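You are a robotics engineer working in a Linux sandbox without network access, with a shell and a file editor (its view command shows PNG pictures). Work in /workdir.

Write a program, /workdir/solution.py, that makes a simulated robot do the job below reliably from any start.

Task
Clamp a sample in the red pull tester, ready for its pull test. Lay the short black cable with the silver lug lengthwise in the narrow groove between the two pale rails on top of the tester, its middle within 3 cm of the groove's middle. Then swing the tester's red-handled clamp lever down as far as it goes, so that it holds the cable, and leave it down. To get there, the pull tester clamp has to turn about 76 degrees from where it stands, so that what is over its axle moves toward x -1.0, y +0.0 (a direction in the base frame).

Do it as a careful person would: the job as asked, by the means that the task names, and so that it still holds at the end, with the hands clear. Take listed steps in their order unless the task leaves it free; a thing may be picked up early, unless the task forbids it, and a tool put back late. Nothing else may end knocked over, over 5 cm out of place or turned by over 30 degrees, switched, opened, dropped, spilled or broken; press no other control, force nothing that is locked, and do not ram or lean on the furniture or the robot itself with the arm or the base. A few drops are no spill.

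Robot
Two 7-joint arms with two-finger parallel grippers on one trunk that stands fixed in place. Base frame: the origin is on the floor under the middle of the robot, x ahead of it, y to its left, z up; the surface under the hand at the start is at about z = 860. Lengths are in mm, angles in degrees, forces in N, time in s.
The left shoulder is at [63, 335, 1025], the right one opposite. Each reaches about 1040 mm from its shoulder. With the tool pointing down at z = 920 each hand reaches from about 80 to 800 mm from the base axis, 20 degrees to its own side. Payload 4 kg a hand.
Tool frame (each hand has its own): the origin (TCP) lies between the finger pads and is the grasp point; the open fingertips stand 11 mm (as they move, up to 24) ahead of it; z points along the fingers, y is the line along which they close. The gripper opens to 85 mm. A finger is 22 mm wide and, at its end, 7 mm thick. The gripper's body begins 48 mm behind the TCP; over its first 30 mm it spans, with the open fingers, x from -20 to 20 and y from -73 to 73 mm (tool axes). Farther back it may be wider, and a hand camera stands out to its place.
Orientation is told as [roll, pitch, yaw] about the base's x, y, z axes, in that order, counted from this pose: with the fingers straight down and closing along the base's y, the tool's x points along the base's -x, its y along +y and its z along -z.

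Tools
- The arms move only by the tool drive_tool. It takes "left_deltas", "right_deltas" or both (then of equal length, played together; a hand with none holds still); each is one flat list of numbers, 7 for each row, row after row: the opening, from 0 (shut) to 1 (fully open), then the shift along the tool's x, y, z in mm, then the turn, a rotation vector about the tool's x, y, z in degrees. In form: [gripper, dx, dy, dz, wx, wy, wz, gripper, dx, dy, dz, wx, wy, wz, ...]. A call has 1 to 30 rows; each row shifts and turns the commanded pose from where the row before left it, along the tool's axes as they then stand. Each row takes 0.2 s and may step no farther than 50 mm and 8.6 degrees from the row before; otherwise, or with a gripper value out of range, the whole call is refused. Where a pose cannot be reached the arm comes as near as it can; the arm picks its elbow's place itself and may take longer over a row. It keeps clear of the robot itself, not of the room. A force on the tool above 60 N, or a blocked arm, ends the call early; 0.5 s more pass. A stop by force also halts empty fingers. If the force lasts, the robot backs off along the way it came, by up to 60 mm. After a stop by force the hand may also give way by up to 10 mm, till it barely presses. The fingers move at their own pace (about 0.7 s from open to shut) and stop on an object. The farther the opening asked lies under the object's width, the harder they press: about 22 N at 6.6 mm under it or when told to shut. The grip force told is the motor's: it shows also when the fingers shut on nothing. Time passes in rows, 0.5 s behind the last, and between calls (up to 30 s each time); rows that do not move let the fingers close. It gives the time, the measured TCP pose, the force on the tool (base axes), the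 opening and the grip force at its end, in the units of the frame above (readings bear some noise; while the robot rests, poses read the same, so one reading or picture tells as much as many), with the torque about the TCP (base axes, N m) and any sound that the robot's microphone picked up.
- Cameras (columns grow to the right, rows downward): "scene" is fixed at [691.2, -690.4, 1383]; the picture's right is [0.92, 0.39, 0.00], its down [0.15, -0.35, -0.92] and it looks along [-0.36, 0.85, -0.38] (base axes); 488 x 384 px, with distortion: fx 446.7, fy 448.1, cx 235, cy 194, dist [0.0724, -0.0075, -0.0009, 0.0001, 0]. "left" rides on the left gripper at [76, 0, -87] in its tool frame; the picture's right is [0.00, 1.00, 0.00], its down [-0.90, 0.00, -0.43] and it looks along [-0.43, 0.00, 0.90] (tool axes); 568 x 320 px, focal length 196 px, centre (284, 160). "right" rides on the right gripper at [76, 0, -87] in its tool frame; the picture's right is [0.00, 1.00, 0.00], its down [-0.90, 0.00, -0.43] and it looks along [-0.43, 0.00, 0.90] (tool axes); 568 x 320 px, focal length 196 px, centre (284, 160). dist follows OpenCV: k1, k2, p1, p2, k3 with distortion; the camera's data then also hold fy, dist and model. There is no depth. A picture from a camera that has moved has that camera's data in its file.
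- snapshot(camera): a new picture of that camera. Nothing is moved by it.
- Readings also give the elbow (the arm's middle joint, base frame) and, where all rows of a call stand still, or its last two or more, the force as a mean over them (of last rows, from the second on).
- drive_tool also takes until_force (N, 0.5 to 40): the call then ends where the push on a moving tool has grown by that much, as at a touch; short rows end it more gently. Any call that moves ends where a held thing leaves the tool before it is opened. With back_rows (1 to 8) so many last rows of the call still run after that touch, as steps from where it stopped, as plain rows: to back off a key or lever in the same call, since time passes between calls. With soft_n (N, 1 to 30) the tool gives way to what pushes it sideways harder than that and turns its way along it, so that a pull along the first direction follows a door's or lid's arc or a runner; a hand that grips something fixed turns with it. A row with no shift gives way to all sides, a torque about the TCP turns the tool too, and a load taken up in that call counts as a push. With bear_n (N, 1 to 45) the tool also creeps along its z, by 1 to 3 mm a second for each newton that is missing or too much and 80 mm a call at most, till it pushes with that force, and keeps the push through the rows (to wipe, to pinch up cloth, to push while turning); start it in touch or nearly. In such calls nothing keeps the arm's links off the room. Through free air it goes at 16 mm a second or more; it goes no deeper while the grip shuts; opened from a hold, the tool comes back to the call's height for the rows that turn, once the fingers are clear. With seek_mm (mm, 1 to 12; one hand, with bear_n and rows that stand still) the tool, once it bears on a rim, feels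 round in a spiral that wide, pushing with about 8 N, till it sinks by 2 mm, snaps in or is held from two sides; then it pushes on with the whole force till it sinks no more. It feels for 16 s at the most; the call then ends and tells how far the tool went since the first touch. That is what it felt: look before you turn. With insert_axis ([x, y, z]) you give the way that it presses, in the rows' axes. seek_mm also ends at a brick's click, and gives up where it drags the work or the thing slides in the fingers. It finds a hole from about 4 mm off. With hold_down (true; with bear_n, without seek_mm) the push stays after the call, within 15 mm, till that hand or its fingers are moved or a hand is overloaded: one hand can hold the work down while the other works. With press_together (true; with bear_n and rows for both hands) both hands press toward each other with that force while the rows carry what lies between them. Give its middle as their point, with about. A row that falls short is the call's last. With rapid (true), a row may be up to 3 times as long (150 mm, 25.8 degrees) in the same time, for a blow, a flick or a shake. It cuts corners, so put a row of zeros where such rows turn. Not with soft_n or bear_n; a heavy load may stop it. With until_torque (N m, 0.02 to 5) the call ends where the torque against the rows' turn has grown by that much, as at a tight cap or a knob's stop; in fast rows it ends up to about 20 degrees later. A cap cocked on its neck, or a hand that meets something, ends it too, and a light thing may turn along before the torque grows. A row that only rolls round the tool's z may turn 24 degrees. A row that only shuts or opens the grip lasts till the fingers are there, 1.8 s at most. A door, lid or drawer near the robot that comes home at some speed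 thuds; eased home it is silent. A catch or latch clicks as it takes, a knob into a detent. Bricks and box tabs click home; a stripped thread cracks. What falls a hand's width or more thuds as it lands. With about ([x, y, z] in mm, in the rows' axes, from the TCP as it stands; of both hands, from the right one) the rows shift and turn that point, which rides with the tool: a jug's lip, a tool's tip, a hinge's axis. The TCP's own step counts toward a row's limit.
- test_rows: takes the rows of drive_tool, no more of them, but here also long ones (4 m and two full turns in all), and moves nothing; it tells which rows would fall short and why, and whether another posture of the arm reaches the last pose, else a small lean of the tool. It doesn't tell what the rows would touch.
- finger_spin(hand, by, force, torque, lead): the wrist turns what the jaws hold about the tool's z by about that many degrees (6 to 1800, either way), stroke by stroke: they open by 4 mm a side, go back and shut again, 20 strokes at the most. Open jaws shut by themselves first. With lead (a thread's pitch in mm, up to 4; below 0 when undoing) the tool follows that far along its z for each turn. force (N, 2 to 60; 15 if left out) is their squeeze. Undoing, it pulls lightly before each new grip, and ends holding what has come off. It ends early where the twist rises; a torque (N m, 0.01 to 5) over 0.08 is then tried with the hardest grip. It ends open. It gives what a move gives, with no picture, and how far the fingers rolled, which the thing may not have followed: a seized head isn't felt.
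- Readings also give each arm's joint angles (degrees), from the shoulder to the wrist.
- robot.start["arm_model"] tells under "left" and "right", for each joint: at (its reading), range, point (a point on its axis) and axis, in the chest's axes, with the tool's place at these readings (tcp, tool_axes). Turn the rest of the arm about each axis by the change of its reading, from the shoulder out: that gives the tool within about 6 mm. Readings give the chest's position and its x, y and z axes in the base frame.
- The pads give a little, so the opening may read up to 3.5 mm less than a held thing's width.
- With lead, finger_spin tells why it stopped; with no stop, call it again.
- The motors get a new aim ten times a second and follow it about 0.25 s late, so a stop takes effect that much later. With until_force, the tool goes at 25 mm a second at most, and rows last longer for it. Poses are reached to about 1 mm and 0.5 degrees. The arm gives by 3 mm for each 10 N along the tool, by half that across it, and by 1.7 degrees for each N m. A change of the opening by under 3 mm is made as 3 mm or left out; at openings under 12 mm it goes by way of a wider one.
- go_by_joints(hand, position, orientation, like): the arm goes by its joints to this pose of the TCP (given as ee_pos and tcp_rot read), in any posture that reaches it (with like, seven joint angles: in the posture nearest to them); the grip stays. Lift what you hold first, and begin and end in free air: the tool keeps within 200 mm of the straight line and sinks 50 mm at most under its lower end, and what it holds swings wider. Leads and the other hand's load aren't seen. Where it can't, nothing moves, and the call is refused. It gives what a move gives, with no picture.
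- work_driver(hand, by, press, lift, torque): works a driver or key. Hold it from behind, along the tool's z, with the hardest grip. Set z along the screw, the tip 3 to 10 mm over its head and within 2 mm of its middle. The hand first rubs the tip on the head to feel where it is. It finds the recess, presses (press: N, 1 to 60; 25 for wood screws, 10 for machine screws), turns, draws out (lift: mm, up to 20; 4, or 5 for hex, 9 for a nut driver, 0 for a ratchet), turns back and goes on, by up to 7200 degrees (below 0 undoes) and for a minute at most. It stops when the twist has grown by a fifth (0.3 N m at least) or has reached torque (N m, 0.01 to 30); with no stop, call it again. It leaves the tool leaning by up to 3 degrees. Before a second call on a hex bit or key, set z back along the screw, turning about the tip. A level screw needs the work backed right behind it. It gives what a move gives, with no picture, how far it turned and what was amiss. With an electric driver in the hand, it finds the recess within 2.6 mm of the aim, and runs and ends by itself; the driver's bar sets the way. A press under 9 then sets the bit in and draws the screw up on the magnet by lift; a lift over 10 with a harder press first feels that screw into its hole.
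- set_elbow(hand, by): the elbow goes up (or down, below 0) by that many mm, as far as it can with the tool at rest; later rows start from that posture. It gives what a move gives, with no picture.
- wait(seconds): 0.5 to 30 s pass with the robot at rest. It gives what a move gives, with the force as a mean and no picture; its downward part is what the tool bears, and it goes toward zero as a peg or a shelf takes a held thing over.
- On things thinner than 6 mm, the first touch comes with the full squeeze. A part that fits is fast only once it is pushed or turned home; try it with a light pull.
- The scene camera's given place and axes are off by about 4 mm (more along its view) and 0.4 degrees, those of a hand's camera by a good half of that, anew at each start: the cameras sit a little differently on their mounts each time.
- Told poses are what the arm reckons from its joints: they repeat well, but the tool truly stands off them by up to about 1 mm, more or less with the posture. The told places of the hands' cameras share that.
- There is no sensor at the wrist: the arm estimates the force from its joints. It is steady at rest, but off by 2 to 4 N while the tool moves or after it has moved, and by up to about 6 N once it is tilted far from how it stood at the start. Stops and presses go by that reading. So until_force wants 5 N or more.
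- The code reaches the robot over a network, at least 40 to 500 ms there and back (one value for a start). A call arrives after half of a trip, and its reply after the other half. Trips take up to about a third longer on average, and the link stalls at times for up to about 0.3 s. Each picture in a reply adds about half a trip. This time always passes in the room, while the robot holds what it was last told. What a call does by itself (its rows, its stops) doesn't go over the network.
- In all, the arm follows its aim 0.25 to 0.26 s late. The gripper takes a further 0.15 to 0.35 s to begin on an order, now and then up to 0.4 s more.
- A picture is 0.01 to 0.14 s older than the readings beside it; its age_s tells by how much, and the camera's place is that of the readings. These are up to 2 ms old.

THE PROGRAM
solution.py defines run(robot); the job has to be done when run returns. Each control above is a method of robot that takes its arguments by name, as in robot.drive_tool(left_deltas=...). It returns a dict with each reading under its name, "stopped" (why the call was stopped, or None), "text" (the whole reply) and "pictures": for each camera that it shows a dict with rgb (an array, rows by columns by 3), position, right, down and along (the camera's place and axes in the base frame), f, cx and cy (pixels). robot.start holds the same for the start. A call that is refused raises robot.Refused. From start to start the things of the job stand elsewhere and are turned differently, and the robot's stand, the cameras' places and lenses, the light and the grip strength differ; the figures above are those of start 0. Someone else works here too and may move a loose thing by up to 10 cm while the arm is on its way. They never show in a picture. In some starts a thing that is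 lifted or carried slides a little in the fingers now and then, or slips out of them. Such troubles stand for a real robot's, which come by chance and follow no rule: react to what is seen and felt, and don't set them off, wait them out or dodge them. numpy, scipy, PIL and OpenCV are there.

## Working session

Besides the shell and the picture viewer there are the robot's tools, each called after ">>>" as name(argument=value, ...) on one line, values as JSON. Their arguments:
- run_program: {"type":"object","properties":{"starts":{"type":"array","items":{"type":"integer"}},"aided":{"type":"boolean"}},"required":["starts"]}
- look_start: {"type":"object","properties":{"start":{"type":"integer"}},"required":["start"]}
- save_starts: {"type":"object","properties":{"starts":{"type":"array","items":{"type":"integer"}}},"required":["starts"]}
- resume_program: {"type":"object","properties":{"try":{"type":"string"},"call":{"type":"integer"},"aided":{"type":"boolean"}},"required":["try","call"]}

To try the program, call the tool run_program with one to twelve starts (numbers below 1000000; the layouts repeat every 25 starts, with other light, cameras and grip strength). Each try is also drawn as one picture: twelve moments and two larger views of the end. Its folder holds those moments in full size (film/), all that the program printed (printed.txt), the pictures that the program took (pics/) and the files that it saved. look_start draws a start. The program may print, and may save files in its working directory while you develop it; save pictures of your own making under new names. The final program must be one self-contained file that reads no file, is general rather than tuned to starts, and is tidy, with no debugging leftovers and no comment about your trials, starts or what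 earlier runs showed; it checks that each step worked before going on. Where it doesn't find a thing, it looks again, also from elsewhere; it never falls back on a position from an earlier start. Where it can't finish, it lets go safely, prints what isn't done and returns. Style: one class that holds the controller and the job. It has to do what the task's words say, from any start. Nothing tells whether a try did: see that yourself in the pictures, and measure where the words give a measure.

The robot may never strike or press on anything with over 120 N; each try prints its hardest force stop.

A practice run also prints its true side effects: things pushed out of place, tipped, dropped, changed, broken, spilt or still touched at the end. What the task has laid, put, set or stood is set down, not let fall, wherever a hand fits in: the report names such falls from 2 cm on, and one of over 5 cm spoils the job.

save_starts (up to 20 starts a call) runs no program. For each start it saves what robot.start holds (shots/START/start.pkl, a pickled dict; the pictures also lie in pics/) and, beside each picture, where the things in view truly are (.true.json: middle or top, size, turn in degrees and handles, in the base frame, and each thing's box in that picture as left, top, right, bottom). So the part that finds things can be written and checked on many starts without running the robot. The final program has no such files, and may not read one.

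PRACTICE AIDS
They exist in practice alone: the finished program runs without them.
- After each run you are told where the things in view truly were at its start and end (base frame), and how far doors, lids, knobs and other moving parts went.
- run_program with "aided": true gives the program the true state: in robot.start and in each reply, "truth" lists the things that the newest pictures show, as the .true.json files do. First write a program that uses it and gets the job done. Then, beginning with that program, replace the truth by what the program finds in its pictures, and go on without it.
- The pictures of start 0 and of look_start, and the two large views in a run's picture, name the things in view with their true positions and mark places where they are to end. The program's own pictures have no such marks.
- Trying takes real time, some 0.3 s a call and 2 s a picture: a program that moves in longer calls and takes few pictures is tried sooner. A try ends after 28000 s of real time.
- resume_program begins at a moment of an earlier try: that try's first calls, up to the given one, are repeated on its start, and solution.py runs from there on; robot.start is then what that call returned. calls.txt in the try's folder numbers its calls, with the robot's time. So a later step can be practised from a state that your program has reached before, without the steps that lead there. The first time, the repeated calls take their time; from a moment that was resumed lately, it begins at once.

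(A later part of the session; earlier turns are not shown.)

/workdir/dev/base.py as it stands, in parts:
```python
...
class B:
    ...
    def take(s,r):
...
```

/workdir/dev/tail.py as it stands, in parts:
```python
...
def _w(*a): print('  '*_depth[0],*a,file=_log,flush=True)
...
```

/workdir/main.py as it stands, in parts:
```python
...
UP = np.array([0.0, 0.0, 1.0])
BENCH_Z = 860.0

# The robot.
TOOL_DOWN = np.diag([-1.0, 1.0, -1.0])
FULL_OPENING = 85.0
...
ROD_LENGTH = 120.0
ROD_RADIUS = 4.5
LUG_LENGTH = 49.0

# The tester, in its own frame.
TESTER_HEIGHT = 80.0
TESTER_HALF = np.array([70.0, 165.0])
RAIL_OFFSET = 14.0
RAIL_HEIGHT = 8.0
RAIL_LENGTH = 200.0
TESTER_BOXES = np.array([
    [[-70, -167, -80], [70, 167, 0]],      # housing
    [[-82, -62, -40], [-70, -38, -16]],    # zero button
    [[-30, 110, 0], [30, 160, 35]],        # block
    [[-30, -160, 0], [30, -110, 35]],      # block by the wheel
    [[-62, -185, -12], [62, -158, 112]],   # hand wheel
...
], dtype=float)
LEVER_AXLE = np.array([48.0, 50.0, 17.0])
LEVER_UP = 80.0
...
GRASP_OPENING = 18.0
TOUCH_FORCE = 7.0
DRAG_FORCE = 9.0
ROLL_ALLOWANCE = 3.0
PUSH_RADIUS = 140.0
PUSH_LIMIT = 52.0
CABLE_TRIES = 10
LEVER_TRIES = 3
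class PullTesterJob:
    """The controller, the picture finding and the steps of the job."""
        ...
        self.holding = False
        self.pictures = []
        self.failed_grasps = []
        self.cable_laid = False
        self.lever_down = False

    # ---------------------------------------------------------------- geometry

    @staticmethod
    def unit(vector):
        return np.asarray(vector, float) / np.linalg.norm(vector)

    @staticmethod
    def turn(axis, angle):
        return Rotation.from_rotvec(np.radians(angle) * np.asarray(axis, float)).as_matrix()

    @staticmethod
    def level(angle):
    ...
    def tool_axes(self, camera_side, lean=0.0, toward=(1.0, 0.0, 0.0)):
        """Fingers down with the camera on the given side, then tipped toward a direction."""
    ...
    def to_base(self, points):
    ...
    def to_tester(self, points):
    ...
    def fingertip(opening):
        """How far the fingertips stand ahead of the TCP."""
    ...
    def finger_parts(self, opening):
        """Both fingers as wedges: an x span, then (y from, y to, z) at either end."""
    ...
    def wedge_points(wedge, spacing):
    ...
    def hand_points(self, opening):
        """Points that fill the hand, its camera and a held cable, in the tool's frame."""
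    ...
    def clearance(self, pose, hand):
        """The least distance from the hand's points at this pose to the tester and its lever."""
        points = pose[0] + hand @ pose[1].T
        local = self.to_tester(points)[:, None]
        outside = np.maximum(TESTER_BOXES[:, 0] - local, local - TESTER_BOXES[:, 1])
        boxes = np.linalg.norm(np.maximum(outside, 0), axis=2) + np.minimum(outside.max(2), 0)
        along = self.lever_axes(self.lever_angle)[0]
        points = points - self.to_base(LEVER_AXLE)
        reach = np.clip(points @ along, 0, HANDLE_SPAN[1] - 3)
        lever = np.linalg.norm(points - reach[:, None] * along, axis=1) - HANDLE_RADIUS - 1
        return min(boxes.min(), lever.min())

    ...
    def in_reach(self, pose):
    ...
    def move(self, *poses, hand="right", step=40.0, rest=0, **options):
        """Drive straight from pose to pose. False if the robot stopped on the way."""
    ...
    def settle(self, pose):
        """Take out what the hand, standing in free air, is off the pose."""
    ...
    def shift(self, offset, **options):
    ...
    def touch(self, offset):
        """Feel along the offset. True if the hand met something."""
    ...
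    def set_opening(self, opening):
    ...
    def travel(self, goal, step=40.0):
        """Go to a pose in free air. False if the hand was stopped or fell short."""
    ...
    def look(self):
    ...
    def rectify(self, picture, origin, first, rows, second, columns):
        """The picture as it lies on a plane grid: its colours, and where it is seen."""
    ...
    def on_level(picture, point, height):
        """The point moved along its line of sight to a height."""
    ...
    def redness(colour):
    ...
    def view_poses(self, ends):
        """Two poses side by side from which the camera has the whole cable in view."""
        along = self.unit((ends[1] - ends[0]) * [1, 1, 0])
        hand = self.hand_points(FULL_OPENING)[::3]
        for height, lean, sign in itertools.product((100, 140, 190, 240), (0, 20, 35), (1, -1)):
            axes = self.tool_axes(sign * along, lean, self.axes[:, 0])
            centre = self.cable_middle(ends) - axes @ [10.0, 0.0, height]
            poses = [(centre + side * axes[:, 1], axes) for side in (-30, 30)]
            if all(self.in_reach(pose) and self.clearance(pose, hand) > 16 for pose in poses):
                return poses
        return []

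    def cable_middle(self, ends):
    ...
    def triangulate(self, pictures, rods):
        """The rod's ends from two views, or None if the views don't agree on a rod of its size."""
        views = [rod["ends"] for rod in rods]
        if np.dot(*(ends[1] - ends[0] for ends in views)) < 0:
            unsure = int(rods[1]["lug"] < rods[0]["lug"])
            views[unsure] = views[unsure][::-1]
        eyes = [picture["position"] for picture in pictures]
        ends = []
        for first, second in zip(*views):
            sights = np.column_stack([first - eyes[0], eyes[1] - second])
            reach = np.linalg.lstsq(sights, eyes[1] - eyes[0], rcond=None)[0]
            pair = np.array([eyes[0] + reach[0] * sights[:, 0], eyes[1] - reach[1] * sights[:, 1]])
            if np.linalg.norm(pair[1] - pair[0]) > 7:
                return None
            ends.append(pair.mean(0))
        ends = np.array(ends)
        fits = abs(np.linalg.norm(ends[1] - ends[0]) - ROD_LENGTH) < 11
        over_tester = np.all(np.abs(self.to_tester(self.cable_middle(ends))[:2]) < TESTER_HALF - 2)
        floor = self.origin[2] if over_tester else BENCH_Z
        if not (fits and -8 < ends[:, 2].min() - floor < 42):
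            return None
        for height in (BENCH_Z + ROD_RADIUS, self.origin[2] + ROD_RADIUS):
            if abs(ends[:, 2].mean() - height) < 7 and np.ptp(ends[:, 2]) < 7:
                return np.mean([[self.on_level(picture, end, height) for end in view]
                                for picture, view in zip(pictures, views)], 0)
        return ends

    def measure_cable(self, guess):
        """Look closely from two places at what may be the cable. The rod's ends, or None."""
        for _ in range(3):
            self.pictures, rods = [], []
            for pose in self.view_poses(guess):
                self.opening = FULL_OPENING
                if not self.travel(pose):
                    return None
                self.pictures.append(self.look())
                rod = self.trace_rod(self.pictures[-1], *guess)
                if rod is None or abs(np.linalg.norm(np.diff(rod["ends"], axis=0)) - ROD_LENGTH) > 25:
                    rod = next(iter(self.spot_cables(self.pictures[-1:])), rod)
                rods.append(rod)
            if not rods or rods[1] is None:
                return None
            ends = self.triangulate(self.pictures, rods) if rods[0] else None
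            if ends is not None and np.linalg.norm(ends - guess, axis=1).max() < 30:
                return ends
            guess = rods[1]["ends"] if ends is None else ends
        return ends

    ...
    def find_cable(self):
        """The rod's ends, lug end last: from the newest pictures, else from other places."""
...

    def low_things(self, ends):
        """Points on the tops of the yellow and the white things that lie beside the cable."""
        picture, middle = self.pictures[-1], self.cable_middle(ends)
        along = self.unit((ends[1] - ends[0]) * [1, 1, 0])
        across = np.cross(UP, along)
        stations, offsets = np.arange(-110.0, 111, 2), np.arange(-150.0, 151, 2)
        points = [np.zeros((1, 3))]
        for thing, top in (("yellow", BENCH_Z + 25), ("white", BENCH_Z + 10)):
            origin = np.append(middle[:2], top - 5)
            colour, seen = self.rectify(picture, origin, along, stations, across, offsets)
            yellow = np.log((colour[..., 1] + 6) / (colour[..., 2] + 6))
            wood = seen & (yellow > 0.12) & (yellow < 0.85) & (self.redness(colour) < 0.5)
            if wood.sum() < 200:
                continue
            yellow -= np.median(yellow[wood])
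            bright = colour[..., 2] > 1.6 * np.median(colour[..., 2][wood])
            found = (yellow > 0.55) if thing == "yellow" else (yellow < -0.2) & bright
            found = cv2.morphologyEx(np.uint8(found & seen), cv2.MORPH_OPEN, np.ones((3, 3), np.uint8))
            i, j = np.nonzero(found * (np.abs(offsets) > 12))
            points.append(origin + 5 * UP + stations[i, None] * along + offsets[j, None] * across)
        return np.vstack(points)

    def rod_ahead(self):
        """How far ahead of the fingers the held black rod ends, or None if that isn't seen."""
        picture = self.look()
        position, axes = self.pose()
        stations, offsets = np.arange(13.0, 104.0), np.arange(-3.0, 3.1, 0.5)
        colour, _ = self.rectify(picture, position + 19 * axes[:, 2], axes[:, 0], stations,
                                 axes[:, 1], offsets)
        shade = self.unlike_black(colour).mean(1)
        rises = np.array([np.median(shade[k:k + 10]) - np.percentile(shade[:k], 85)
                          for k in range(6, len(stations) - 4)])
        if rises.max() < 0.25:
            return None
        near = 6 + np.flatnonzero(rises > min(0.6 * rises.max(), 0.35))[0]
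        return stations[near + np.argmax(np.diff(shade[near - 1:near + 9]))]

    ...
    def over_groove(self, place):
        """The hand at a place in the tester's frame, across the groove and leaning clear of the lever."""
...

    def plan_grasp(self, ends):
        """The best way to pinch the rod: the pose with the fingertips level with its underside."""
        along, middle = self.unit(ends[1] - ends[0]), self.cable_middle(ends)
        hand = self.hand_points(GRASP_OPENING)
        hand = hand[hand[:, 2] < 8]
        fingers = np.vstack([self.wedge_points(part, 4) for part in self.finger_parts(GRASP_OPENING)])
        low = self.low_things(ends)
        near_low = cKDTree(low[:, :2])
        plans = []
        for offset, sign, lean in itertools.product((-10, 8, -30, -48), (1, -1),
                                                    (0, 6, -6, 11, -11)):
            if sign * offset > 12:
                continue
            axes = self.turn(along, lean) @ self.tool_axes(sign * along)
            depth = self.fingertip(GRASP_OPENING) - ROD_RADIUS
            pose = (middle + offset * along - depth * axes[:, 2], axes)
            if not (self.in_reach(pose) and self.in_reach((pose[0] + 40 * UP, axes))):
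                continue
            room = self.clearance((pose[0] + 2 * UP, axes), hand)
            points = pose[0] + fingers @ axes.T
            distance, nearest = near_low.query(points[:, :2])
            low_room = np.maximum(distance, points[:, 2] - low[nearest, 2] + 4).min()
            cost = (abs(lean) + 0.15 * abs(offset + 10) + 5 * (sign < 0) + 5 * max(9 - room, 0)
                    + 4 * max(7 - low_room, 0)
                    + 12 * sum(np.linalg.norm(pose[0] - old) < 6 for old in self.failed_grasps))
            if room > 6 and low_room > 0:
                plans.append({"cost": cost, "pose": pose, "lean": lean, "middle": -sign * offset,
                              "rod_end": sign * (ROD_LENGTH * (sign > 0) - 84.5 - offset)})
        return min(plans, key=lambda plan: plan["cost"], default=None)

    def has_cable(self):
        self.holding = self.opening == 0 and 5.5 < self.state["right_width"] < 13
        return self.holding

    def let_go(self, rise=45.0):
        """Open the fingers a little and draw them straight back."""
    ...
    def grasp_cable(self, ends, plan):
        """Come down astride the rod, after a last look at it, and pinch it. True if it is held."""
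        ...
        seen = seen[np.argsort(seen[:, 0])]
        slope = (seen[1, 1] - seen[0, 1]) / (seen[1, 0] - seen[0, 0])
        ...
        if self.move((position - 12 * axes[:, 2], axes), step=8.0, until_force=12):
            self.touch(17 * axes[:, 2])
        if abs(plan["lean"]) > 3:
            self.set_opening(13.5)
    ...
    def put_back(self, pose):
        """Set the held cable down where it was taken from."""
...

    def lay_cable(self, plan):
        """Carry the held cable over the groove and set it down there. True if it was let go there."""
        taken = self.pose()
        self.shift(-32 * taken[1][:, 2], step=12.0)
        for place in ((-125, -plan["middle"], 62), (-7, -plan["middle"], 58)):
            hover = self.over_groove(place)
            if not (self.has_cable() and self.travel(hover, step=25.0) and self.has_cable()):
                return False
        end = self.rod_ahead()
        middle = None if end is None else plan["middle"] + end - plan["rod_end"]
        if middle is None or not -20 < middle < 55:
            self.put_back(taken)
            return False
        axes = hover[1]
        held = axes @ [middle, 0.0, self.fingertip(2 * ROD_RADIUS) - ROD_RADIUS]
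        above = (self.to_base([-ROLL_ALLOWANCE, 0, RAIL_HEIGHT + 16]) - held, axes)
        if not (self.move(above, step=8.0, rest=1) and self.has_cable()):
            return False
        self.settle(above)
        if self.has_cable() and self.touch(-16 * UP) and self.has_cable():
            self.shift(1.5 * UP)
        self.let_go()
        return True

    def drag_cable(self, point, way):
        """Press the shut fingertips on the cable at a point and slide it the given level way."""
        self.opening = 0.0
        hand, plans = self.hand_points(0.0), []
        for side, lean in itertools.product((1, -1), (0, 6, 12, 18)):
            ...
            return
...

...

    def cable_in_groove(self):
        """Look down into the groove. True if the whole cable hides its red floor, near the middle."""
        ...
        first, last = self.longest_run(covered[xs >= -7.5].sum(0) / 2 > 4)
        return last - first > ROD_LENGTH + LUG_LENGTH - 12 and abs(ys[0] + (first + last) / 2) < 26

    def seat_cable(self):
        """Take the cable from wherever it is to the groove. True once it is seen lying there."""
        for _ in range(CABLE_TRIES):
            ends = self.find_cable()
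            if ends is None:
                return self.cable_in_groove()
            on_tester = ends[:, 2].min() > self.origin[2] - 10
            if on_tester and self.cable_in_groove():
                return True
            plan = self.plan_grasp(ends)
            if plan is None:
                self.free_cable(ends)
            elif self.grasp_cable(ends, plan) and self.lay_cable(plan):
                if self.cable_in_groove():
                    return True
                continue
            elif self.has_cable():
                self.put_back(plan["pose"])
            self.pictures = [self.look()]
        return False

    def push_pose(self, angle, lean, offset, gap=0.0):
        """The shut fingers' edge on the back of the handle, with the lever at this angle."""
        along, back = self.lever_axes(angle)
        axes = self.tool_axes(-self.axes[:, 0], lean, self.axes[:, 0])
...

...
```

View /tmp/o.png

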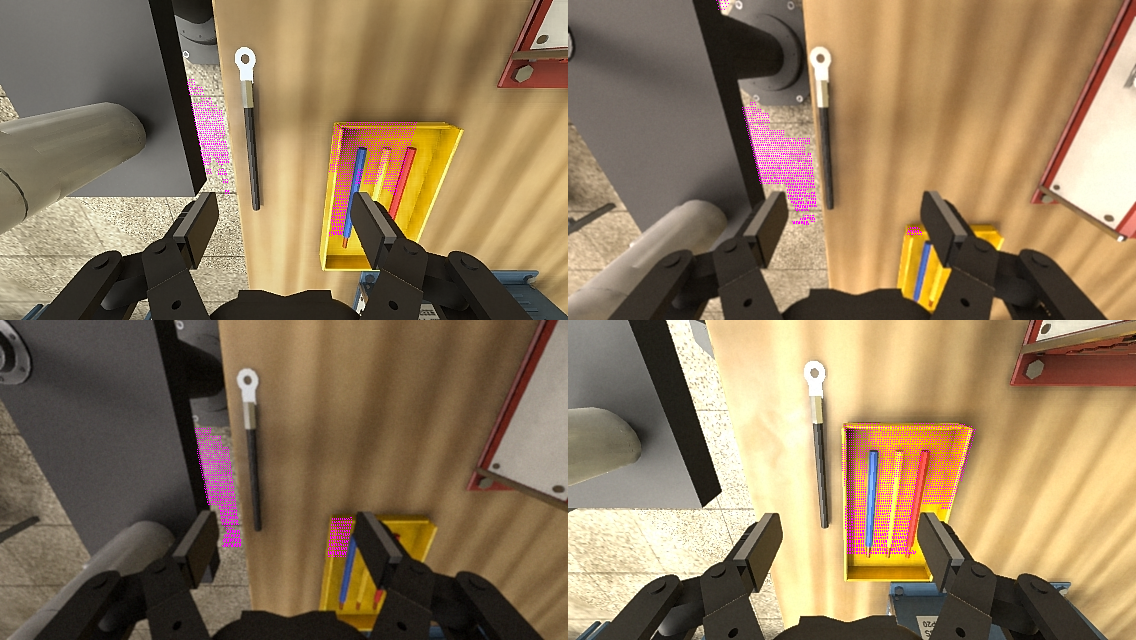

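```bash
cd /workdir && python3 - <<'E'
s=open('main.py').read()
def rep(a,b,new):
    global s
    i=s.index(a); j=s.index(b,i); s=s[:i]+new+s[j:]
def sub(a,b):
    global s
    assert s.count(a)==1,(a,s.count(a)); s=s.replace(a,b)

rep("TESTER_BOXES = np.array([","LEVER_AXLE =",'''TESTER_BODY = np.array([
    [[-70, -167, -80], [70, 167, 0]],      # housing
    [[-17, -100, 0], [-11, 100, 8]],       # near rail
    [[11, -100, 0], [17, 100, 8]],         # far rail
    [[-30, 110, 0], [30, 160, 35]],        # block
    [[-30, -160, 0], [30, -110, 35]],      # block by the wheel
    [[39, 31, 0], [57, 69, 28]],           # the lever's bearing
], dtype=float)
TESTER_CONTROLS = np.array([
    [[-82, -62, -40], [-70, -38, -16]],    # zero button
    [[-62, -185, -12], [62, -158, 112]],   # hand wheel
    [[40, -260, 38], [68, -185, 62]],      # its crank
], dtype=float)
''')
sub("        outside = np.maximum(TESTER_BOXES[:, 0] - local, local - TESTER_BOXES[:, 1])\n",
    "        low, high = np.vstack([TESTER_BODY, TESTER_CONTROLS]).transpose(1, 0, 2)\n        outside = np.maximum(low - local, local - high)\n")
sub('''    @staticmethod
    def wrist_turn(pose):''','''    def support(self, points):
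        """The height of the bench or the tester under each point."""
        local = self.to_tester(points)[:, None, :2]
        over = np.all((local > TESTER_BODY[:, 0, :2] - 1.5) & (local < TESTER_BODY[:, 1, :2] + 1.5), 2)
        return self.origin[2] + np.where(over, TESTER_BODY[:, 1, 2], -TESTER_HEIGHT).max(1)

    def rest_heights(self, ends):
        """The heights of the rod's ends, were the cable to rest on what lies under it."""
        stations, slopes = np.arange(2, ROD_LENGTH + LUG_LENGTH - 8), np.arange(-0.3, 0.301, 0.01)
        along = self.unit((ends[1] - ends[0]) * [1, 1, 0])
        floor = self.support(ends[0] + stations[:, None] * along) + ROD_RADIUS
        tails = (floor - slopes[:, None] * stations).max(1)
        lowest = np.argmin(tails + slopes * (ROD_LENGTH + LUG_LENGTH) / 2)
        return tails[lowest] + slopes[lowest] * np.array([0, ROD_LENGTH])

    @staticmethod
    def wrist_turn(pose):''')
rep("        for height in (BENCH_Z + ROD_RADIUS, self.origin[2] + ROD_RADIUS):","    def measure_cable(",'''        heights = self.rest_heights(ends)
        if np.abs(ends[:, 2] - heights).max() > 9:
            return ends
        return np.mean([[self.on_level(picture, *end) for end in zip(view, heights)]
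                        for picture, view in zip(pictures, views)], 0)

''')
sub("for side in (-30, 30)]","for side in (-38, 38)]")
rep("    def low_things(self, ends):","    def rod_ahead(",'''    def tray_points(self, ends):
        """Points at the height of its rim on the yellow tray, if that is beside the cable."""
        along = self.unit((ends[1] - ends[0]) * [1, 1, 0])
        across = np.cross(UP, along)
        stations, offsets = np.arange(-110.0, 111, 2), np.arange(-150.0, 151, 2)
        origin = np.append(self.cable_middle(ends)[:2], BENCH_Z + TRAY_HEIGHT - 5)
        colour, seen = self.rectify(self.pictures[-1], origin, along, stations, across, offsets)
        yellow = np.log((colour[..., 1] + 6) / (colour[..., 2] + 6))
        wood = seen & (yellow > 0.12) & (yellow < 0.85) & (self.redness(colour) < 0.5)
        if wood.sum() < 200:
            return np.zeros((0, 3))
        found = seen & (yellow > np.median(yellow[wood]) + 0.55) & (np.abs(offsets) > 12)
        i, j = np.nonzero(cv2.erode(np.uint8(found), np.ones((2, 2), np.uint8)))
        return origin + 5 * UP + stations[i, None] * along + offsets[j, None] * across

''')
sub("BENCH_Z = 860.0\n","BENCH_Z = 860.0\nTRAY_HEIGHT = 25.0\n")
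rep("    def plan_grasp(self, ends):","    def has_cable(",'''    def plan_grasp(self, ends):
        """The best way to pinch the rod, with the fingertips level with its underside, or None."""
        along, middle = self.unit(ends[1] - ends[0]), self.cable_middle(ends)
        hand = self.hand_points(GRASP_OPENING)
        hand = hand[hand[:, 2] < 6]
        fingers = np.vstack([self.wedge_points(part, 4) for part in self.finger_parts(GRASP_OPENING)])
        tip = self.fingertip(GRASP_OPENING)
        swept = np.array(list(itertools.product((-11, 0, 11), np.arange(-14, 15, 2.0), [tip])))
        tray = cKDTree(self.tray_points(ends)[:, :2])
        plans = []
        for offset, sign, lean in itertools.product((-10, 8, -25, -40, 24), (1, -1),
                                                    (0, 6, -6, 11, -11, 18, -18)):
            axes = self.turn(along, lean) @ self.tool_axes(sign * along)
            pose = (middle + offset * along - (tip - ROD_RADIUS) * axes[:, 2], axes)
            if sign * offset > 12 or not self.in_reach(pose) or not self.in_reach((pose[0] + 40 * UP, axes)):
                continue
            room = self.clearance((pose[0] + 2 * UP, axes), hand)
            points = pose[0] + fingers @ axes.T
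            tray_room = np.maximum(tray.query(points[:, :2])[0], points[:, 2] - BENCH_Z - TRAY_HEIGHT + 4).min()
            points = pose[0] + swept @ axes.T
            floor = self.support(points)
            if room < 6 or (floor - points[:, 2]).max() > 4.6:
                continue
            cost = (abs(lean) + 0.3 * abs(offset + 5) + 5 * (sign < 0) + 5 * max(9 - room, 0)
                    + 3 * max(7 - tray_room, 0) + 3 * max((floor - points[:, 2]).max() - 3, 0)
                    + 9 * sum(np.linalg.norm(pose[0] - old) < 8 for old in self.failed_grasps))
            plans.append({"cost": cost, "pose": pose, "lean": lean, "middle": -sign * offset,
                          "rod_end": sign * (ROD_LENGTH * (sign > 0) - CABLE_LENGTH / 2 - offset),
                          "feel": 5.0 if np.ptp(floor) < 1 else 0.0})
        return min(plans, key=lambda plan: plan["cost"], default=None)

''')
sub("LUG_LENGTH = 49.0\n","LUG_LENGTH = 49.0\nCABLE_LENGTH = ROD_LENGTH + LUG_LENGTH\n")
s=s.replace("ROD_LENGTH + LUG_LENGTH - ","CABLE_LENGTH - ").replace("(ROD_LENGTH + LUG_LENGTH) / 2","CABLE_LENGTH / 2")
sub('''            self.touch(17 * axes[:, 2])
        if abs(plan["lean"]) > 3:''','''            self.touch((12 + plan["feel"]) * axes[:, 2])
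        if abs(plan["lean"]) > 3 and plan["feel"]:''')
rep("    def drag_cable(self, point, way):","    def cable_in_groove(",'''    def plan_drag(self, ends):
        """Where to press a cable that can't be pinched, and which way to slide it.

        On a rail it goes into the groove, beside the rails away from them, on the bench toward
        the free place in front of the tester.
        """
        along, middle = self.unit(ends[1] - ends[0]), self.cable_middle(ends)
        local = self.to_tester(middle)
        if local[2] < -10:
            way = self.axes @ (FREE_PLACE - local) * [1, 1, 0]
            return middle, way * min(DRAG_LENGTH / max(np.linalg.norm(way), 1), 1)
        if abs(local[0]) > RAIL_OFFSET + 4:
            return middle, (np.sign(local[0]) * 44 - local[0]) * self.axes[:, 0]
        point = max((middle + 48 * along, middle - 55 * along), key=lambda end: abs(self.to_tester(end)[0]))
        return point, -self.to_tester(point)[0] * self.axes[:, 0]

    def drag_cable(self, ends):
        """Press the shut fingertips on the cable and slide it to where it is easier to take."""
        point, way = self.plan_drag(ends)
        across = self.unit(np.cross(UP, ends[1] - ends[0]))
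        hand, plans = self.hand_points(0.0), []
        for turn, lean in itertools.product((0, 180, 90, 270, 45, 135, 225, 315), (0, 6, 12, 18)):
            axes = self.tool_axes(self.turn(UP, turn) @ across, lean, self.axes[:, 0])
            above = (point + ROD_RADIUS * UP - (self.fingertip(0) + 15) * axes[:, 2], axes)
            room = min(self.clearance((above[0] + share * way, axes), hand) for share in (0, 1))
            if room > 6 and self.in_reach(above) and self.in_reach((above[0] + way, axes)):
                plans.append((lean + 5 * max(12 - room, 0) + 0.05 * (turn % 180), above))
        if not plans or np.linalg.norm(way) < 3:
            return
        above = min(plans, key=lambda plan: plan[0])[1]
        inward = above[1][:, 2]
        self.opening = 0.0
        if self.travel((above[0] - 25 * inward, above[1])) and self.move(above, step=8.0):
            self.settle(above)
            if self.touch(24 * inward):
                self.shift(way, step=4.0, bear_n=DRAG_FORCE)
                self.aim["right"] = self.pose()
        self.opening = FULL_OPENING if self.shift(-80 * inward, step=20.0) else 0.0
        self.move(rest=3)

''')
sub("DRAG_FORCE = 9.0\n","DRAG_FORCE = 9.0\nDRAG_LENGTH = 55.0\nFREE_PLACE = np.array([-180.0, -70.0, 0.0])\nGOOD_GRASP_COST = 18.0\n")
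rep("    def seat_cable(self):","    def push_pose(",'''    def seat_cable(self):
        """Take the cable from wherever it is to the groove. True once it is seen lying there."""
        dragged = False
        for _ in range(CABLE_TRIES):
            ends = self.find_cable()
            if ends is None:
                break
            plan = self.plan_grasp(ends)
            on_tester = ends[:, 2].min() > self.origin[2] - 10
            if on_tester and self.cable_in_groove():
                return True
            dragged = plan is None or (plan["cost"] > GOOD_GRASP_COST and not dragged)
            if dragged:
                self.drag_cable(ends)
            elif self.grasp_cable(ends, plan):
                self.lay_cable(plan)
                on_tester = self.to_tester(self.pose()[0])[0] > -TESTER_HALF[0]
            if not on_tester:
                self.pictures = [self.look()]
            elif self.cable_in_groove():
                return True
        return self.cable_in_groove()

''')
rep("    def lay_cable(self, plan):","    def plan_drag(",'''    def lay_cable(self, plan):
        """Carry the held cable over the groove and set it down there. The hand ends empty."""
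        taken = self.pose()
        self.shift(-32 * taken[1][:, 2], step=12.0)
        hover = self.over_groove((-7, -plan["middle"], 58))
        stops = [hover]
        if taken[0][2] < self.origin[2]:
            stops.insert(0, self.over_groove((-125, -plan["middle"], 62)))
        arrived = all(self.has_cable() and self.travel(stop, step=25.0) for stop in stops)
        if not self.has_cable():
            self.set_opening(FULL_OPENING if arrived else GRASP_OPENING)
            return
        end = self.rod_ahead() if arrived else None
        middle = None if end is None else plan["middle"] + end - plan["rod_end"]
        if middle is None or not -35 < middle < 55:
            self.put_back(taken)
            return
        axes = hover[1]
        held = axes @ [middle, 0.0, self.fingertip(2 * ROD_RADIUS) - ROD_RADIUS]
        above = (self.to_base([-ROLL_ALLOWANCE, 0, RAIL_HEIGHT + 16]) - held, axes)
        self.move(above, step=8.0, rest=1)
        if self.has_cable():
            self.settle(above)
        if self.has_cable() and self.touch(-16 * UP):
            self.shift(1.5 * UP)
        self.let_go()

''')
open('main.py','w').write(s)
E
cat > dev/hook.py <<'E'

# ---- injected troubles for development: chosen by the cable's start place ----
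_H={'n':0}
def HOOK(spy,k):
    import sys
    fr=sys._getframe(); st=[]
    while fr: st.append(fr.f_code.co_name); fr=fr.f_back
    j=spy.job
    if 'lay_cable' not in st or _H['n'] or not j.holding: return
    rng=np.random.default_rng(int(abs(np.sum(spy.start['pictures']['right']['rgb'][::7,::7].astype(int))))%100003)
    loc=j.to_tester(j.pose()[0])
    if loc[0]<-135 or loc[2]<50: return
    _H['n']=1
    x=rng.uniform(*DROP_X); yaw=rng.uniform(-1,1)*DROP_YAW; y=-10+rng.uniform(-15,15)
    p,a=j.over_groove((x-7,y,60)); a=j.turn(UP,yaw)@a
    j.move((p,a),step=25.,rest=1)
    _w('!DROP at',round(x),round(y),'yaw',round(yaw))
    j.set_opening(16.); j.move(rest=2); j.opening=0.; j.move(rest=3)
    k['right_deltas']=[0.,0,0,0,0,0,0]
    raise _Dropped()
class _Dropped(Exception): pass
_lay=PullTesterJob.lay_cable
def _lay2(self,plan):
    try: return _lay(self,plan)
    except _Dropped:
        _depth[0]=0; self.has_cable(); self.set_opening(GRASP_OPENING)
PullTesterJob.lay_cable=_lay2
E
(cat main.py dev/tail.py dev/hook.py; echo "DROP_X=(-45,25); DROP_YAW=12") > solution.py; python3 -c "import ast;ast.parse(open('solution.py').read())"
```

```text
(no output)
```

>>> run_program(starts=[65,66,67,68,70,71], aided=true)

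```text
start 65: the program ran to its end; ended at 82 s after 54 calls; force stops 0; side effects: none; picture: runs/013_start65/film.png
truly, at the start (base frame, mm): crimped cable tail middle [290.0, -65.0, 865.0], turned 90.0 degrees; pull tester groove top [600.0, -10.0, 940.0], turned -90.0 degrees; pull tester clamp middle [634.0, 40.0, 1037.0], turned to 80.0 degrees (shut 0.0, open 80.0); pull tester wheel middle [608.0, -206.0, 990.0], turned to 0.0 degrees (shut 0.0, open 360.0); pull tester zero button middle [524.0, -60.0, 912.0], slid to -0.0 (shut 0.0, open 4.0); bag of cable ties middle [431.0, 149.0, 866.0]; stripped cable tail middle [415.0, -330.0, 868.0], turned -90.0 degrees; stripped cable tail middle [440.0, -330.0, 868.0], turned -90.0 degrees; stripped tail tray middle [440.0, -330.0, 872.0], turned -180.0 degrees; stripped cable tail middle [465.0, -330.0, 868.0], turned -90.0 degrees; hot air dial middle [490.0, 375.0, 891.0], turned to -0.0 degrees (shut 0.0, open 120.0); length of yellow wire middle [398.0, 402.0, 862.0]; sleeved cable tail middle [379.0, 416.0, 865.0], turned -94.0 degrees
truly, at the end (base frame, mm): crimped cable tail middle [599.0, -2.0, 945.0], turned 88.0 degrees; pull tester groove top [600.0, -10.0, 940.0], turned -90.0 degrees; pull tester clamp middle [567.0, 40.0, 957.0], turned to -0.0 degrees (shut 0.0, open 80.0); pull tester zero button middle [524.0, -60.0, 912.0], slid to -0.0 (shut 0.0, open 4.0); pull tester wheel middle [608.0, -206.0, 990.0], turned to 0.0 degrees (shut 0.0, open 360.0); bag of cable ties middle [431.0, 149.0, 866.0]; sleeved cable tail middle [379.0, 416.0, 865.0], turned -94.0 degrees; length of yellow wire middle [398.0, 402.0, 862.0]; stripped cable tail middle [440.0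, -330.0, 868.0], turned -90.0 degrees; stripped cable tail middle [415.0, -330.0, 868.0], turned -90.0 degrees; hot air dial middle [490.0, 375.0, 891.0], turned to -0.0 degrees (shut 0.0, open 120.0); stripped cable tail middle [465.0, -330.0, 868.0], turned -90.0 degrees; stripped tail tray middle [440.0, -330.0, 872.0], turned -180.0 degrees; wiring bench first drawer middle [481.0, 0.0, 735.0], slid to 0.0 (shut 0.0, open 360.0)
truly, parts that move: pull tester clamp turns from 0 (shut) to 80 (open) degrees: 80 at the start, -0 to 80 on the way, -0 at the end; pull tester wheel turns from 0 (shut) to 360 (open) degrees: 0 at the start, 0 to 0 on the way, 0 at the end; pull tester zero button slides from 0 (shut) to 4 (open) mm: -0 at the start, -0 to -0 on the way, -0 at the end; hot air dial turns from 0 (shut) to 120 (open) degrees: -0 at the start, -0 to -0 on the way, -0 at the end; wiring bench first drawer slides from 0 (shut) to 360 (open) mm: 0 at the start, 0 to 0 on the way, 0 at the end
Done: the cable lies in the groove and the clamp lever is down.

start 66: the program ran to its end; ended at 106 s after 101 calls; force stops 0; side effects: none; picture: runs/013_start66/film.png
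truly, at the start (base frame, mm): crimped cable tail middle [433.0, -171.0, 865.0], turned 90.0 degrees; pull tester groove top [650.0, -60.0, 940.0], turned -90.0 degrees; pull tester clamp middle [684.0, -10.0, 1037.0], turned to 80.0 degrees (shut 0.0, open 80.0); bag of cable ties middle [481.0, 99.0, 866.0]; pull tester zero button middle [574.0, -110.0, 912.0], slid to -0.0 (shut 0.0, open 4.0); pull tester wheel middle [658.0, -256.0, 990.0], turned to 0.0 degrees (shut 0.0, open 360.0); stripped cable tail middle [465.0, -380.0, 868.0], turned -90.0 degrees; hot air dial middle [540.0, 325.0, 891.0], turned to -0.0 degrees (shut 0.0, open 120.0); stripped cable tail middle [490.0, -380.0, 868.0], turned -90.0 degrees; stripped tail tray middle [490.0, -380.0, 872.0], turned -180.0 degrees; length of yellow wire middle [448.0, 352.0, 862.0]; sleeved cable tail middle [429.0, 366.0, 865.0], turned -94.0 degrees; stripped cable tail middle [515.0, -380.0, 868.0], turned -90.0 degrees
truly, at the end (base frame, mm): crimped cable tail middle [675.0, -56.0, 947.0], turned 90.0 degrees; pull tester groove top [650.0, -60.0, 940.0], turned -90.0 degrees; pull tester clamp middle [684.0, -10.0, 1037.0], turned to 80.0 degrees (shut 0.0, open 80.0); pull tester zero button middle [574.0, -110.0, 912.0], slid to -0.0 (shut 0.0, open 4.0); pull tester wheel middle [658.0, -256.0, 990.0], turned to 0.0 degrees (shut 0.0, open 360.0); bag of cable ties middle [481.0, 99.0, 866.0]; stripped cable tail middle [490.0, -380.0, 868.0], turned -90.0 degrees; stripped cable tail middle [465.0, -380.0, 868.0], turned -90.0 degrees; stripped cable tail middle [515.0, -380.0, 868.0], turned -90.0 degrees; stripped tail tray middle [490.0, -380.0, 872.0], turned -180.0 degrees;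 sleeved cable tail middle [429.0, 366.0, 865.0], turned -94.0 degrees; wiring bench first drawer middle [531.0, -50.0, 735.0], slid to 0.0 (shut 0.0, open 360.0); length of yellow wire middle [448.0, 352.0, 862.0]
truly, parts that move: pull tester clamp turns from 0 (shut) to 80 (open) degrees: 80 at the start, 80 to 80 on the way, 80 at the end; pull tester zero button slides from 0 (shut) to 4 (open) mm: -0 at the start, -0 to -0 on the way, -0 at the end; pull tester wheel turns from 0 (shut) to 360 (open) degrees: 0 at the start, 0 to 0 on the way, 0 at the end; hot air dial turns from 0 (shut) to 120 (open) degrees: -0 at the start, -0 to -0 on the way, -0 at the end; wiring bench first drawer slides from 0 (shut) to 360 (open) mm: 0 at the start, 0 to 0 on the way, 0 at the end
Not done: the cable is not seen lying in the groove.
Not done: the clamp lever is not seen all the way down.

start 67: the program ran to its end; ended at 122 s after 124 calls; force stops 0; side effects: none; picture: runs/013_start67/film.png
truly, at the start (base frame, mm): crimped cable tail middle [487.0, -109.0, 865.0], turned 90.0 degrees; pull tester groove top [650.0, -60.0, 940.0], turned -90.0 degrees; pull tester clamp middle [684.0, -10.0, 1037.0], turned to 80.0 degrees (shut 0.0, open 80.0); bag of cable ties middle [481.0, 100.0, 866.0]; pull tester zero button middle [574.0, -110.0, 912.0], slid to -0.0 (shut 0.0, open 4.0); pull tester wheel middle [658.0, -256.0, 990.0], turned to 0.0 degrees (shut 0.0, open 360.0); stripped cable tail middle [465.0, -380.0, 868.0], turned -90.0 degrees; hot air dial middle [539.0, 325.0, 891.0], turned to -0.0 degrees (shut 0.0, open 120.0); stripped cable tail middle [490.0, -380.0, 868.0], turned -90.0 degrees; stripped tail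 tray middle [490.0, -380.0, 872.0], turned -180.0 degrees; length of yellow wire middle [448.0, 352.0, 862.0]; stripped cable tail middle [515.0, -380.0, 868.0], turned -90.0 degrees; sleeved cable tail middle [429.0, 366.0, 865.0], turned -94.0 degrees
truly, at the end (base frame, mm): crimped cable tail middle [656.0, -60.0, 947.0], turned 90.0 degrees; pull tester groove top [650.0, -60.0, 940.0], turned -90.0 degrees; pull tester clamp middle [684.0, -10.0, 1037.0], turned to 80.0 degrees (shut 0.0, open 80.0); pull tester zero button middle [574.0, -110.0, 912.0], slid to -0.0 (shut 0.0, open 4.0); pull tester wheel middle [658.0, -256.0, 990.0], turned to 0.0 degrees (shut 0.0, open 360.0); bag of cable ties middle [481.0, 100.0, 866.0]; stripped cable tail middle [490.0, -380.0, 868.0], turned -90.0 degrees; stripped cable tail middle [465.0, -380.0, 868.0], turned -90.0 degrees; stripped cable tail middle [515.0, -380.0, 868.0], turned -90.0 degrees; sleeved cable tail middle [429.0, 366.0, 865.0], turned -94.0 degrees; stripped tail tray middle [490.0, -380.0, 872.0], turned -180.0 degrees; wiring bench first drawer middle [531.0, -50.0, 735.0], slid to 0.0 (shut 0.0, open 360.0); length of yellow wire middle [448.0, 352.0, 862.0]
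truly, parts that move: pull tester clamp turns from 0 (shut) to 80 (open) degrees: 80 at the start, 80 to 80 on the way, 80 at the end; pull tester zero button slides from 0 (shut) to 4 (open) mm: -0 at the start, -0 to -0 on the way, -0 at the end; pull tester wheel turns from 0 (shut) to 360 (open) degrees: 0 at the start, 0 to 0 on the way, 0 at the end; hot air dial turns from 0 (shut) to 120 (open) degrees: -0 at the start, -0 to -0 on the way, -0 at the end; wiring bench first drawer slides from 0 (shut) to 360 (open) mm: 0 at the start, 0 to 0 on the way, 0 at the end
Not done: the cable is not seen lying in the groove.
Not done: the clamp lever is not seen all the way down.

start 68: the program ran to its end; ended at 115 s after 77 calls; force stops 0; side effects: none; picture: runs/013_start68/film.png
truly, at the start (base frame, mm): crimped cable tail middle [360.0, -91.0, 865.0], turned 90.0 degrees; pull tester groove top [600.0, -10.0, 940.0], turned -90.0 degrees; pull tester clamp middle [634.0, 40.0, 1037.0], turned to 80.0 degrees (shut 0.0, open 80.0); bag of cable ties middle [431.0, 149.0, 866.0]; pull tester wheel middle [608.0, -206.0, 990.0], turned to 0.0 degrees (shut 0.0, open 360.0); pull tester zero button middle [524.0, -60.0, 912.0], slid to -0.0 (shut 0.0, open 4.0); stripped cable tail middle [415.0, -330.0, 868.0], turned -90.0 degrees; stripped cable tail middle [440.0, -330.0, 868.0], turned -90.0 degrees; hot air dial middle [490.0, 375.0, 891.0], turned to -0.0 degrees (shut 0.0, open 120.0); stripped tail tray middle [440.0, -330.0, 872.0], turned -180.0 degrees; stripped cable tail middle [465.0, -330.0, 868.0], turned -90.0 degrees; length of yellow wire middle [398.0, 402.0, 862.0]; sleeved cable tail middle [379.0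, 416.0, 865.0], turned -94.0 degrees
truly, at the end (base frame, mm): crimped cable tail middle [602.0, -13.0, 945.0], turned -92.0 degrees; pull tester groove top [600.0, -10.0, 940.0], turned -90.0 degrees; pull tester clamp middle [567.0, 40.0, 957.0], turned to -0.0 degrees (shut 0.0, open 80.0); pull tester zero button middle [524.0, -60.0, 912.0], slid to -0.0 (shut 0.0, open 4.0); pull tester wheel middle [608.0, -206.0, 990.0], turned to 0.0 degrees (shut 0.0, open 360.0); bag of cable ties middle [431.0, 149.0, 866.0]; sleeved cable tail middle [379.0, 416.0, 865.0], turned -94.0 degrees; length of yellow wire middle [398.0, 402.0, 862.0]; stripped cable tail middle [440.0, -330.0, 868.0], turned -90.0 degrees; stripped cable tail middle [415.0, -330.0, 868.0], turned -90.0 degrees; stripped cable tail middle [465.0, -330.0, 868.0], turned -90.0 degrees; hot air dial middle [490.0, 375.0, 891.0], turned to -0.0 degrees (shut 0.0, open 120.0); stripped tail tray middle [440.0, -330.0, 872.0], turned -180.0 degrees; wiring bench first drawer middle [481.0, 0.0, 735.0], slid to 0.0 (shut 0.0, open 360.0)
truly, parts that move: pull tester clamp turns from 0 (shut) to 80 (open) degrees: 80 at the start, -0 to 80 on the way, -0 at the end; pull tester wheel turns from 0 (shut) to 360 (open) degrees: 0 at the start, 0 to 0 on the way, 0 at the end; pull tester zero button slides from 0 (shut) to 4 (open) mm: -0 at the start, -0 to -0 on the way, -0 at the end; hot air dial turns from 0 (shut) to 120 (open) degrees: -0 at the start, -0 to -0 on the way, -0 at the end; wiring bench first drawer slides from 0 (shut) to 360 (open) mm: 0 at the start, 0 to 0 on the way, 0 at the end
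Done: the cable lies in the groove and the clamp lever is down.

start 70: the program ran to its end; ended at 147 s after 104 calls; force stops 0; side effects: none; picture: runs/013_start70/film.png
truly, at the start (base frame, mm): crimped cable tail middle [380.0, 101.0, 865.0], turned 90.0 degrees; pull tester groove top [650.0, -60.0, 940.0], turned -90.0 degrees; pull tester clamp middle [684.0, -10.0, 1037.0], turned to 80.0 degrees (shut 0.0, open 80.0); bag of cable ties middle [481.0, 99.0, 866.0]; pull tester zero button middle [574.0, -110.0, 912.0], slid to -0.0 (shut 0.0, open 4.0); pull tester wheel middle [658.0, -256.0, 990.0], turned to 0.0 degrees (shut 0.0, open 360.0); length of yellow wire middle [448.0, 352.0, 862.0]; sleeved cable tail middle [429.0, 366.0, 865.0], turned -94.0 degrees; hot air dial middle [540.0, 325.0, 891.0], turned to -0.0 degrees (shut 0.0, open 120.0); stripped cable tail middle [465.0, -380.0, 868.0], turned -90.0 degrees; stripped cable tail middle [490.0, -380.0, 868.0], turned -90.0 degrees; stripped tail tray middle [490.0, -380.0, 872.0], turned -180.0 degrees; stripped cable tail middle [515.0, -380.0, 868.0], turned -90.0 degrees
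truly, at the end (base frame, mm): crimped cable tail middle [653.0, -62.0, 945.0], turned -91.0 degrees; pull tester groove top [650.0, -60.0, 940.0], turned -90.0 degrees; pull tester clamp middle [617.0, -10.0, 957.0], turned to -0.0 degrees (shut 0.0, open 80.0); pull tester zero button middle [574.0, -110.0, 912.0], slid to -0.0 (shut 0.0, open 4.0); pull tester wheel middle [658.0, -256.0, 990.0], turned to 0.0 degrees (shut 0.0, open 360.0); bag of cable ties middle [481.0, 99.0, 866.0]; stripped cable tail middle [490.0, -380.0, 868.0], turned -90.0 degrees; stripped cable tail middle [465.0, -380.0, 868.0], turned -90.0 degrees; sleeved cable tail middle [429.0, 366.0, 865.0], turned -94.0 degrees; stripped cable tail middle [515.0, -380.0, 868.0], turned -90.0 degrees; stripped tail tray middle [490.0, -380.0, 872.0], turned -180.0 degrees; wiring bench first drawer middle [531.0, -50.0, 735.0], slid to 0.0 (shut 0.0, open 360.0); length of yellow wire middle [448.0, 352.0, 862.0]
truly, parts that move: pull tester clamp turns from 0 (shut) to 80 (open) degrees: 80 at the start, 0 to 80 on the way, -0 at the end; pull tester zero button slides from 0 (shut) to 4 (open) mm: -0 at the start, -0 to -0 on the way, -0 at the end; pull tester wheel turns from 0 (shut) to 360 (open) degrees: 0 at the start, 0 to 0 on the way, 0 at the end; hot air dial turns from 0 (shut) to 120 (open) degrees: -0 at the start, -0 to -0 on the way, -0 at the end; wiring bench first drawer slides from 0 (shut) to 360 (open) mm: 0 at the start, 0 to 0 on the way, 0 at the end
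Done: the cable lies in the groove and the clamp lever is down.

start 71: the program ran to its end; ended at 123 s after 90 calls; force stops 0; side effects: none; picture: runs/013_start71/film.png
truly, at the start (base frame, mm): crimped cable tail middle [344.0, -53.0, 865.0], turned 90.0 degrees; pull tester groove top [650.0, -60.0, 940.0], turned -90.0 degrees; pull tester clamp middle [684.0, -10.0, 1037.0], turned to 80.0 degrees (shut 0.0, open 80.0); bag of cable ties middle [481.0, 100.0, 866.0]; pull tester zero button middle [574.0, -110.0, 912.0], slid to -0.0 (shut 0.0, open 4.0); pull tester wheel middle [658.0, -256.0, 990.0], turned to 0.0 degrees (shut 0.0, open 360.0); stripped cable tail middle [465.0, -380.0, 868.0], turned -90.0 degrees; stripped cable tail middle [490.0, -380.0, 868.0], turned -90.0 degrees; stripped tail tray middle [490.0, -380.0, 872.0], turned -180.0 degrees; stripped cable tail middle [515.0, -380.0, 868.0], turned -90.0 degrees; hot air dial middle [539.0, 325.0, 891.0], turned to -0.0 degrees (shut 0.0, open 120.0); length of yellow wire middle [448.0, 352.0, 862.0]; sleeved cable tail middle [429.0, 366.0, 865.0], turned -94.0 degrees
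truly, at the end (base frame, mm): crimped cable tail middle [653.0, -62.0, 945.0], turned -90.0 degrees; pull tester groove top [650.0, -60.0, 940.0], turned -90.0 degrees; pull tester clamp middle [617.0, -10.0, 957.0], turned to -0.0 degrees (shut 0.0, open 80.0); pull tester zero button middle [574.0, -110.0, 912.0], slid to -0.0 (shut 0.0, open 4.0); pull tester wheel middle [658.0, -256.0, 990.0], turned to 0.0 degrees (shut 0.0, open 360.0); bag of cable ties middle [481.0, 100.0, 866.0]; stripped cable tail middle [490.0, -380.0, 868.0], turned -90.0 degrees; stripped cable tail middle [465.0, -380.0, 868.0], turned -90.0 degrees; stripped cable tail middle [515.0, -380.0, 868.0], turned -90.0 degrees; sleeved cable tail middle [429.0, 366.0, 865.0], turned -94.0 degrees; stripped tail tray middle [490.0, -380.0, 872.0], turned -180.0 degrees; wiring bench first drawer middle [531.0, -50.0, 735.0], slid to 0.0 (shut 0.0, open 360.0); length of yellow wire middle [448.0, 352.0, 862.0]
truly, parts that move: pull tester clamp turns from 0 (shut) to 80 (open) degrees: 80 at the start, -0 to 80 on the way, -0 at the end; pull tester zero button slides from 0 (shut) to 4 (open) mm: -0 at the start, -0 to -0 on the way, -0 at the end; pull tester wheel turns from 0 (shut) to 360 (open) degrees: 0 at the start, 0 to 0 on the way, 0 at the end; hot air dial turns from 0 (shut) to 120 (open) degrees: -0 at the start, -0 to -0 on the way, -0 at the end; wiring bench first drawer slides from 0 (shut) to 360 (open) mm: 0 at the start, 0 to 0 on the way, 0 at the end
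Done: the cable lies in the groove and the clamp lever is down.
```

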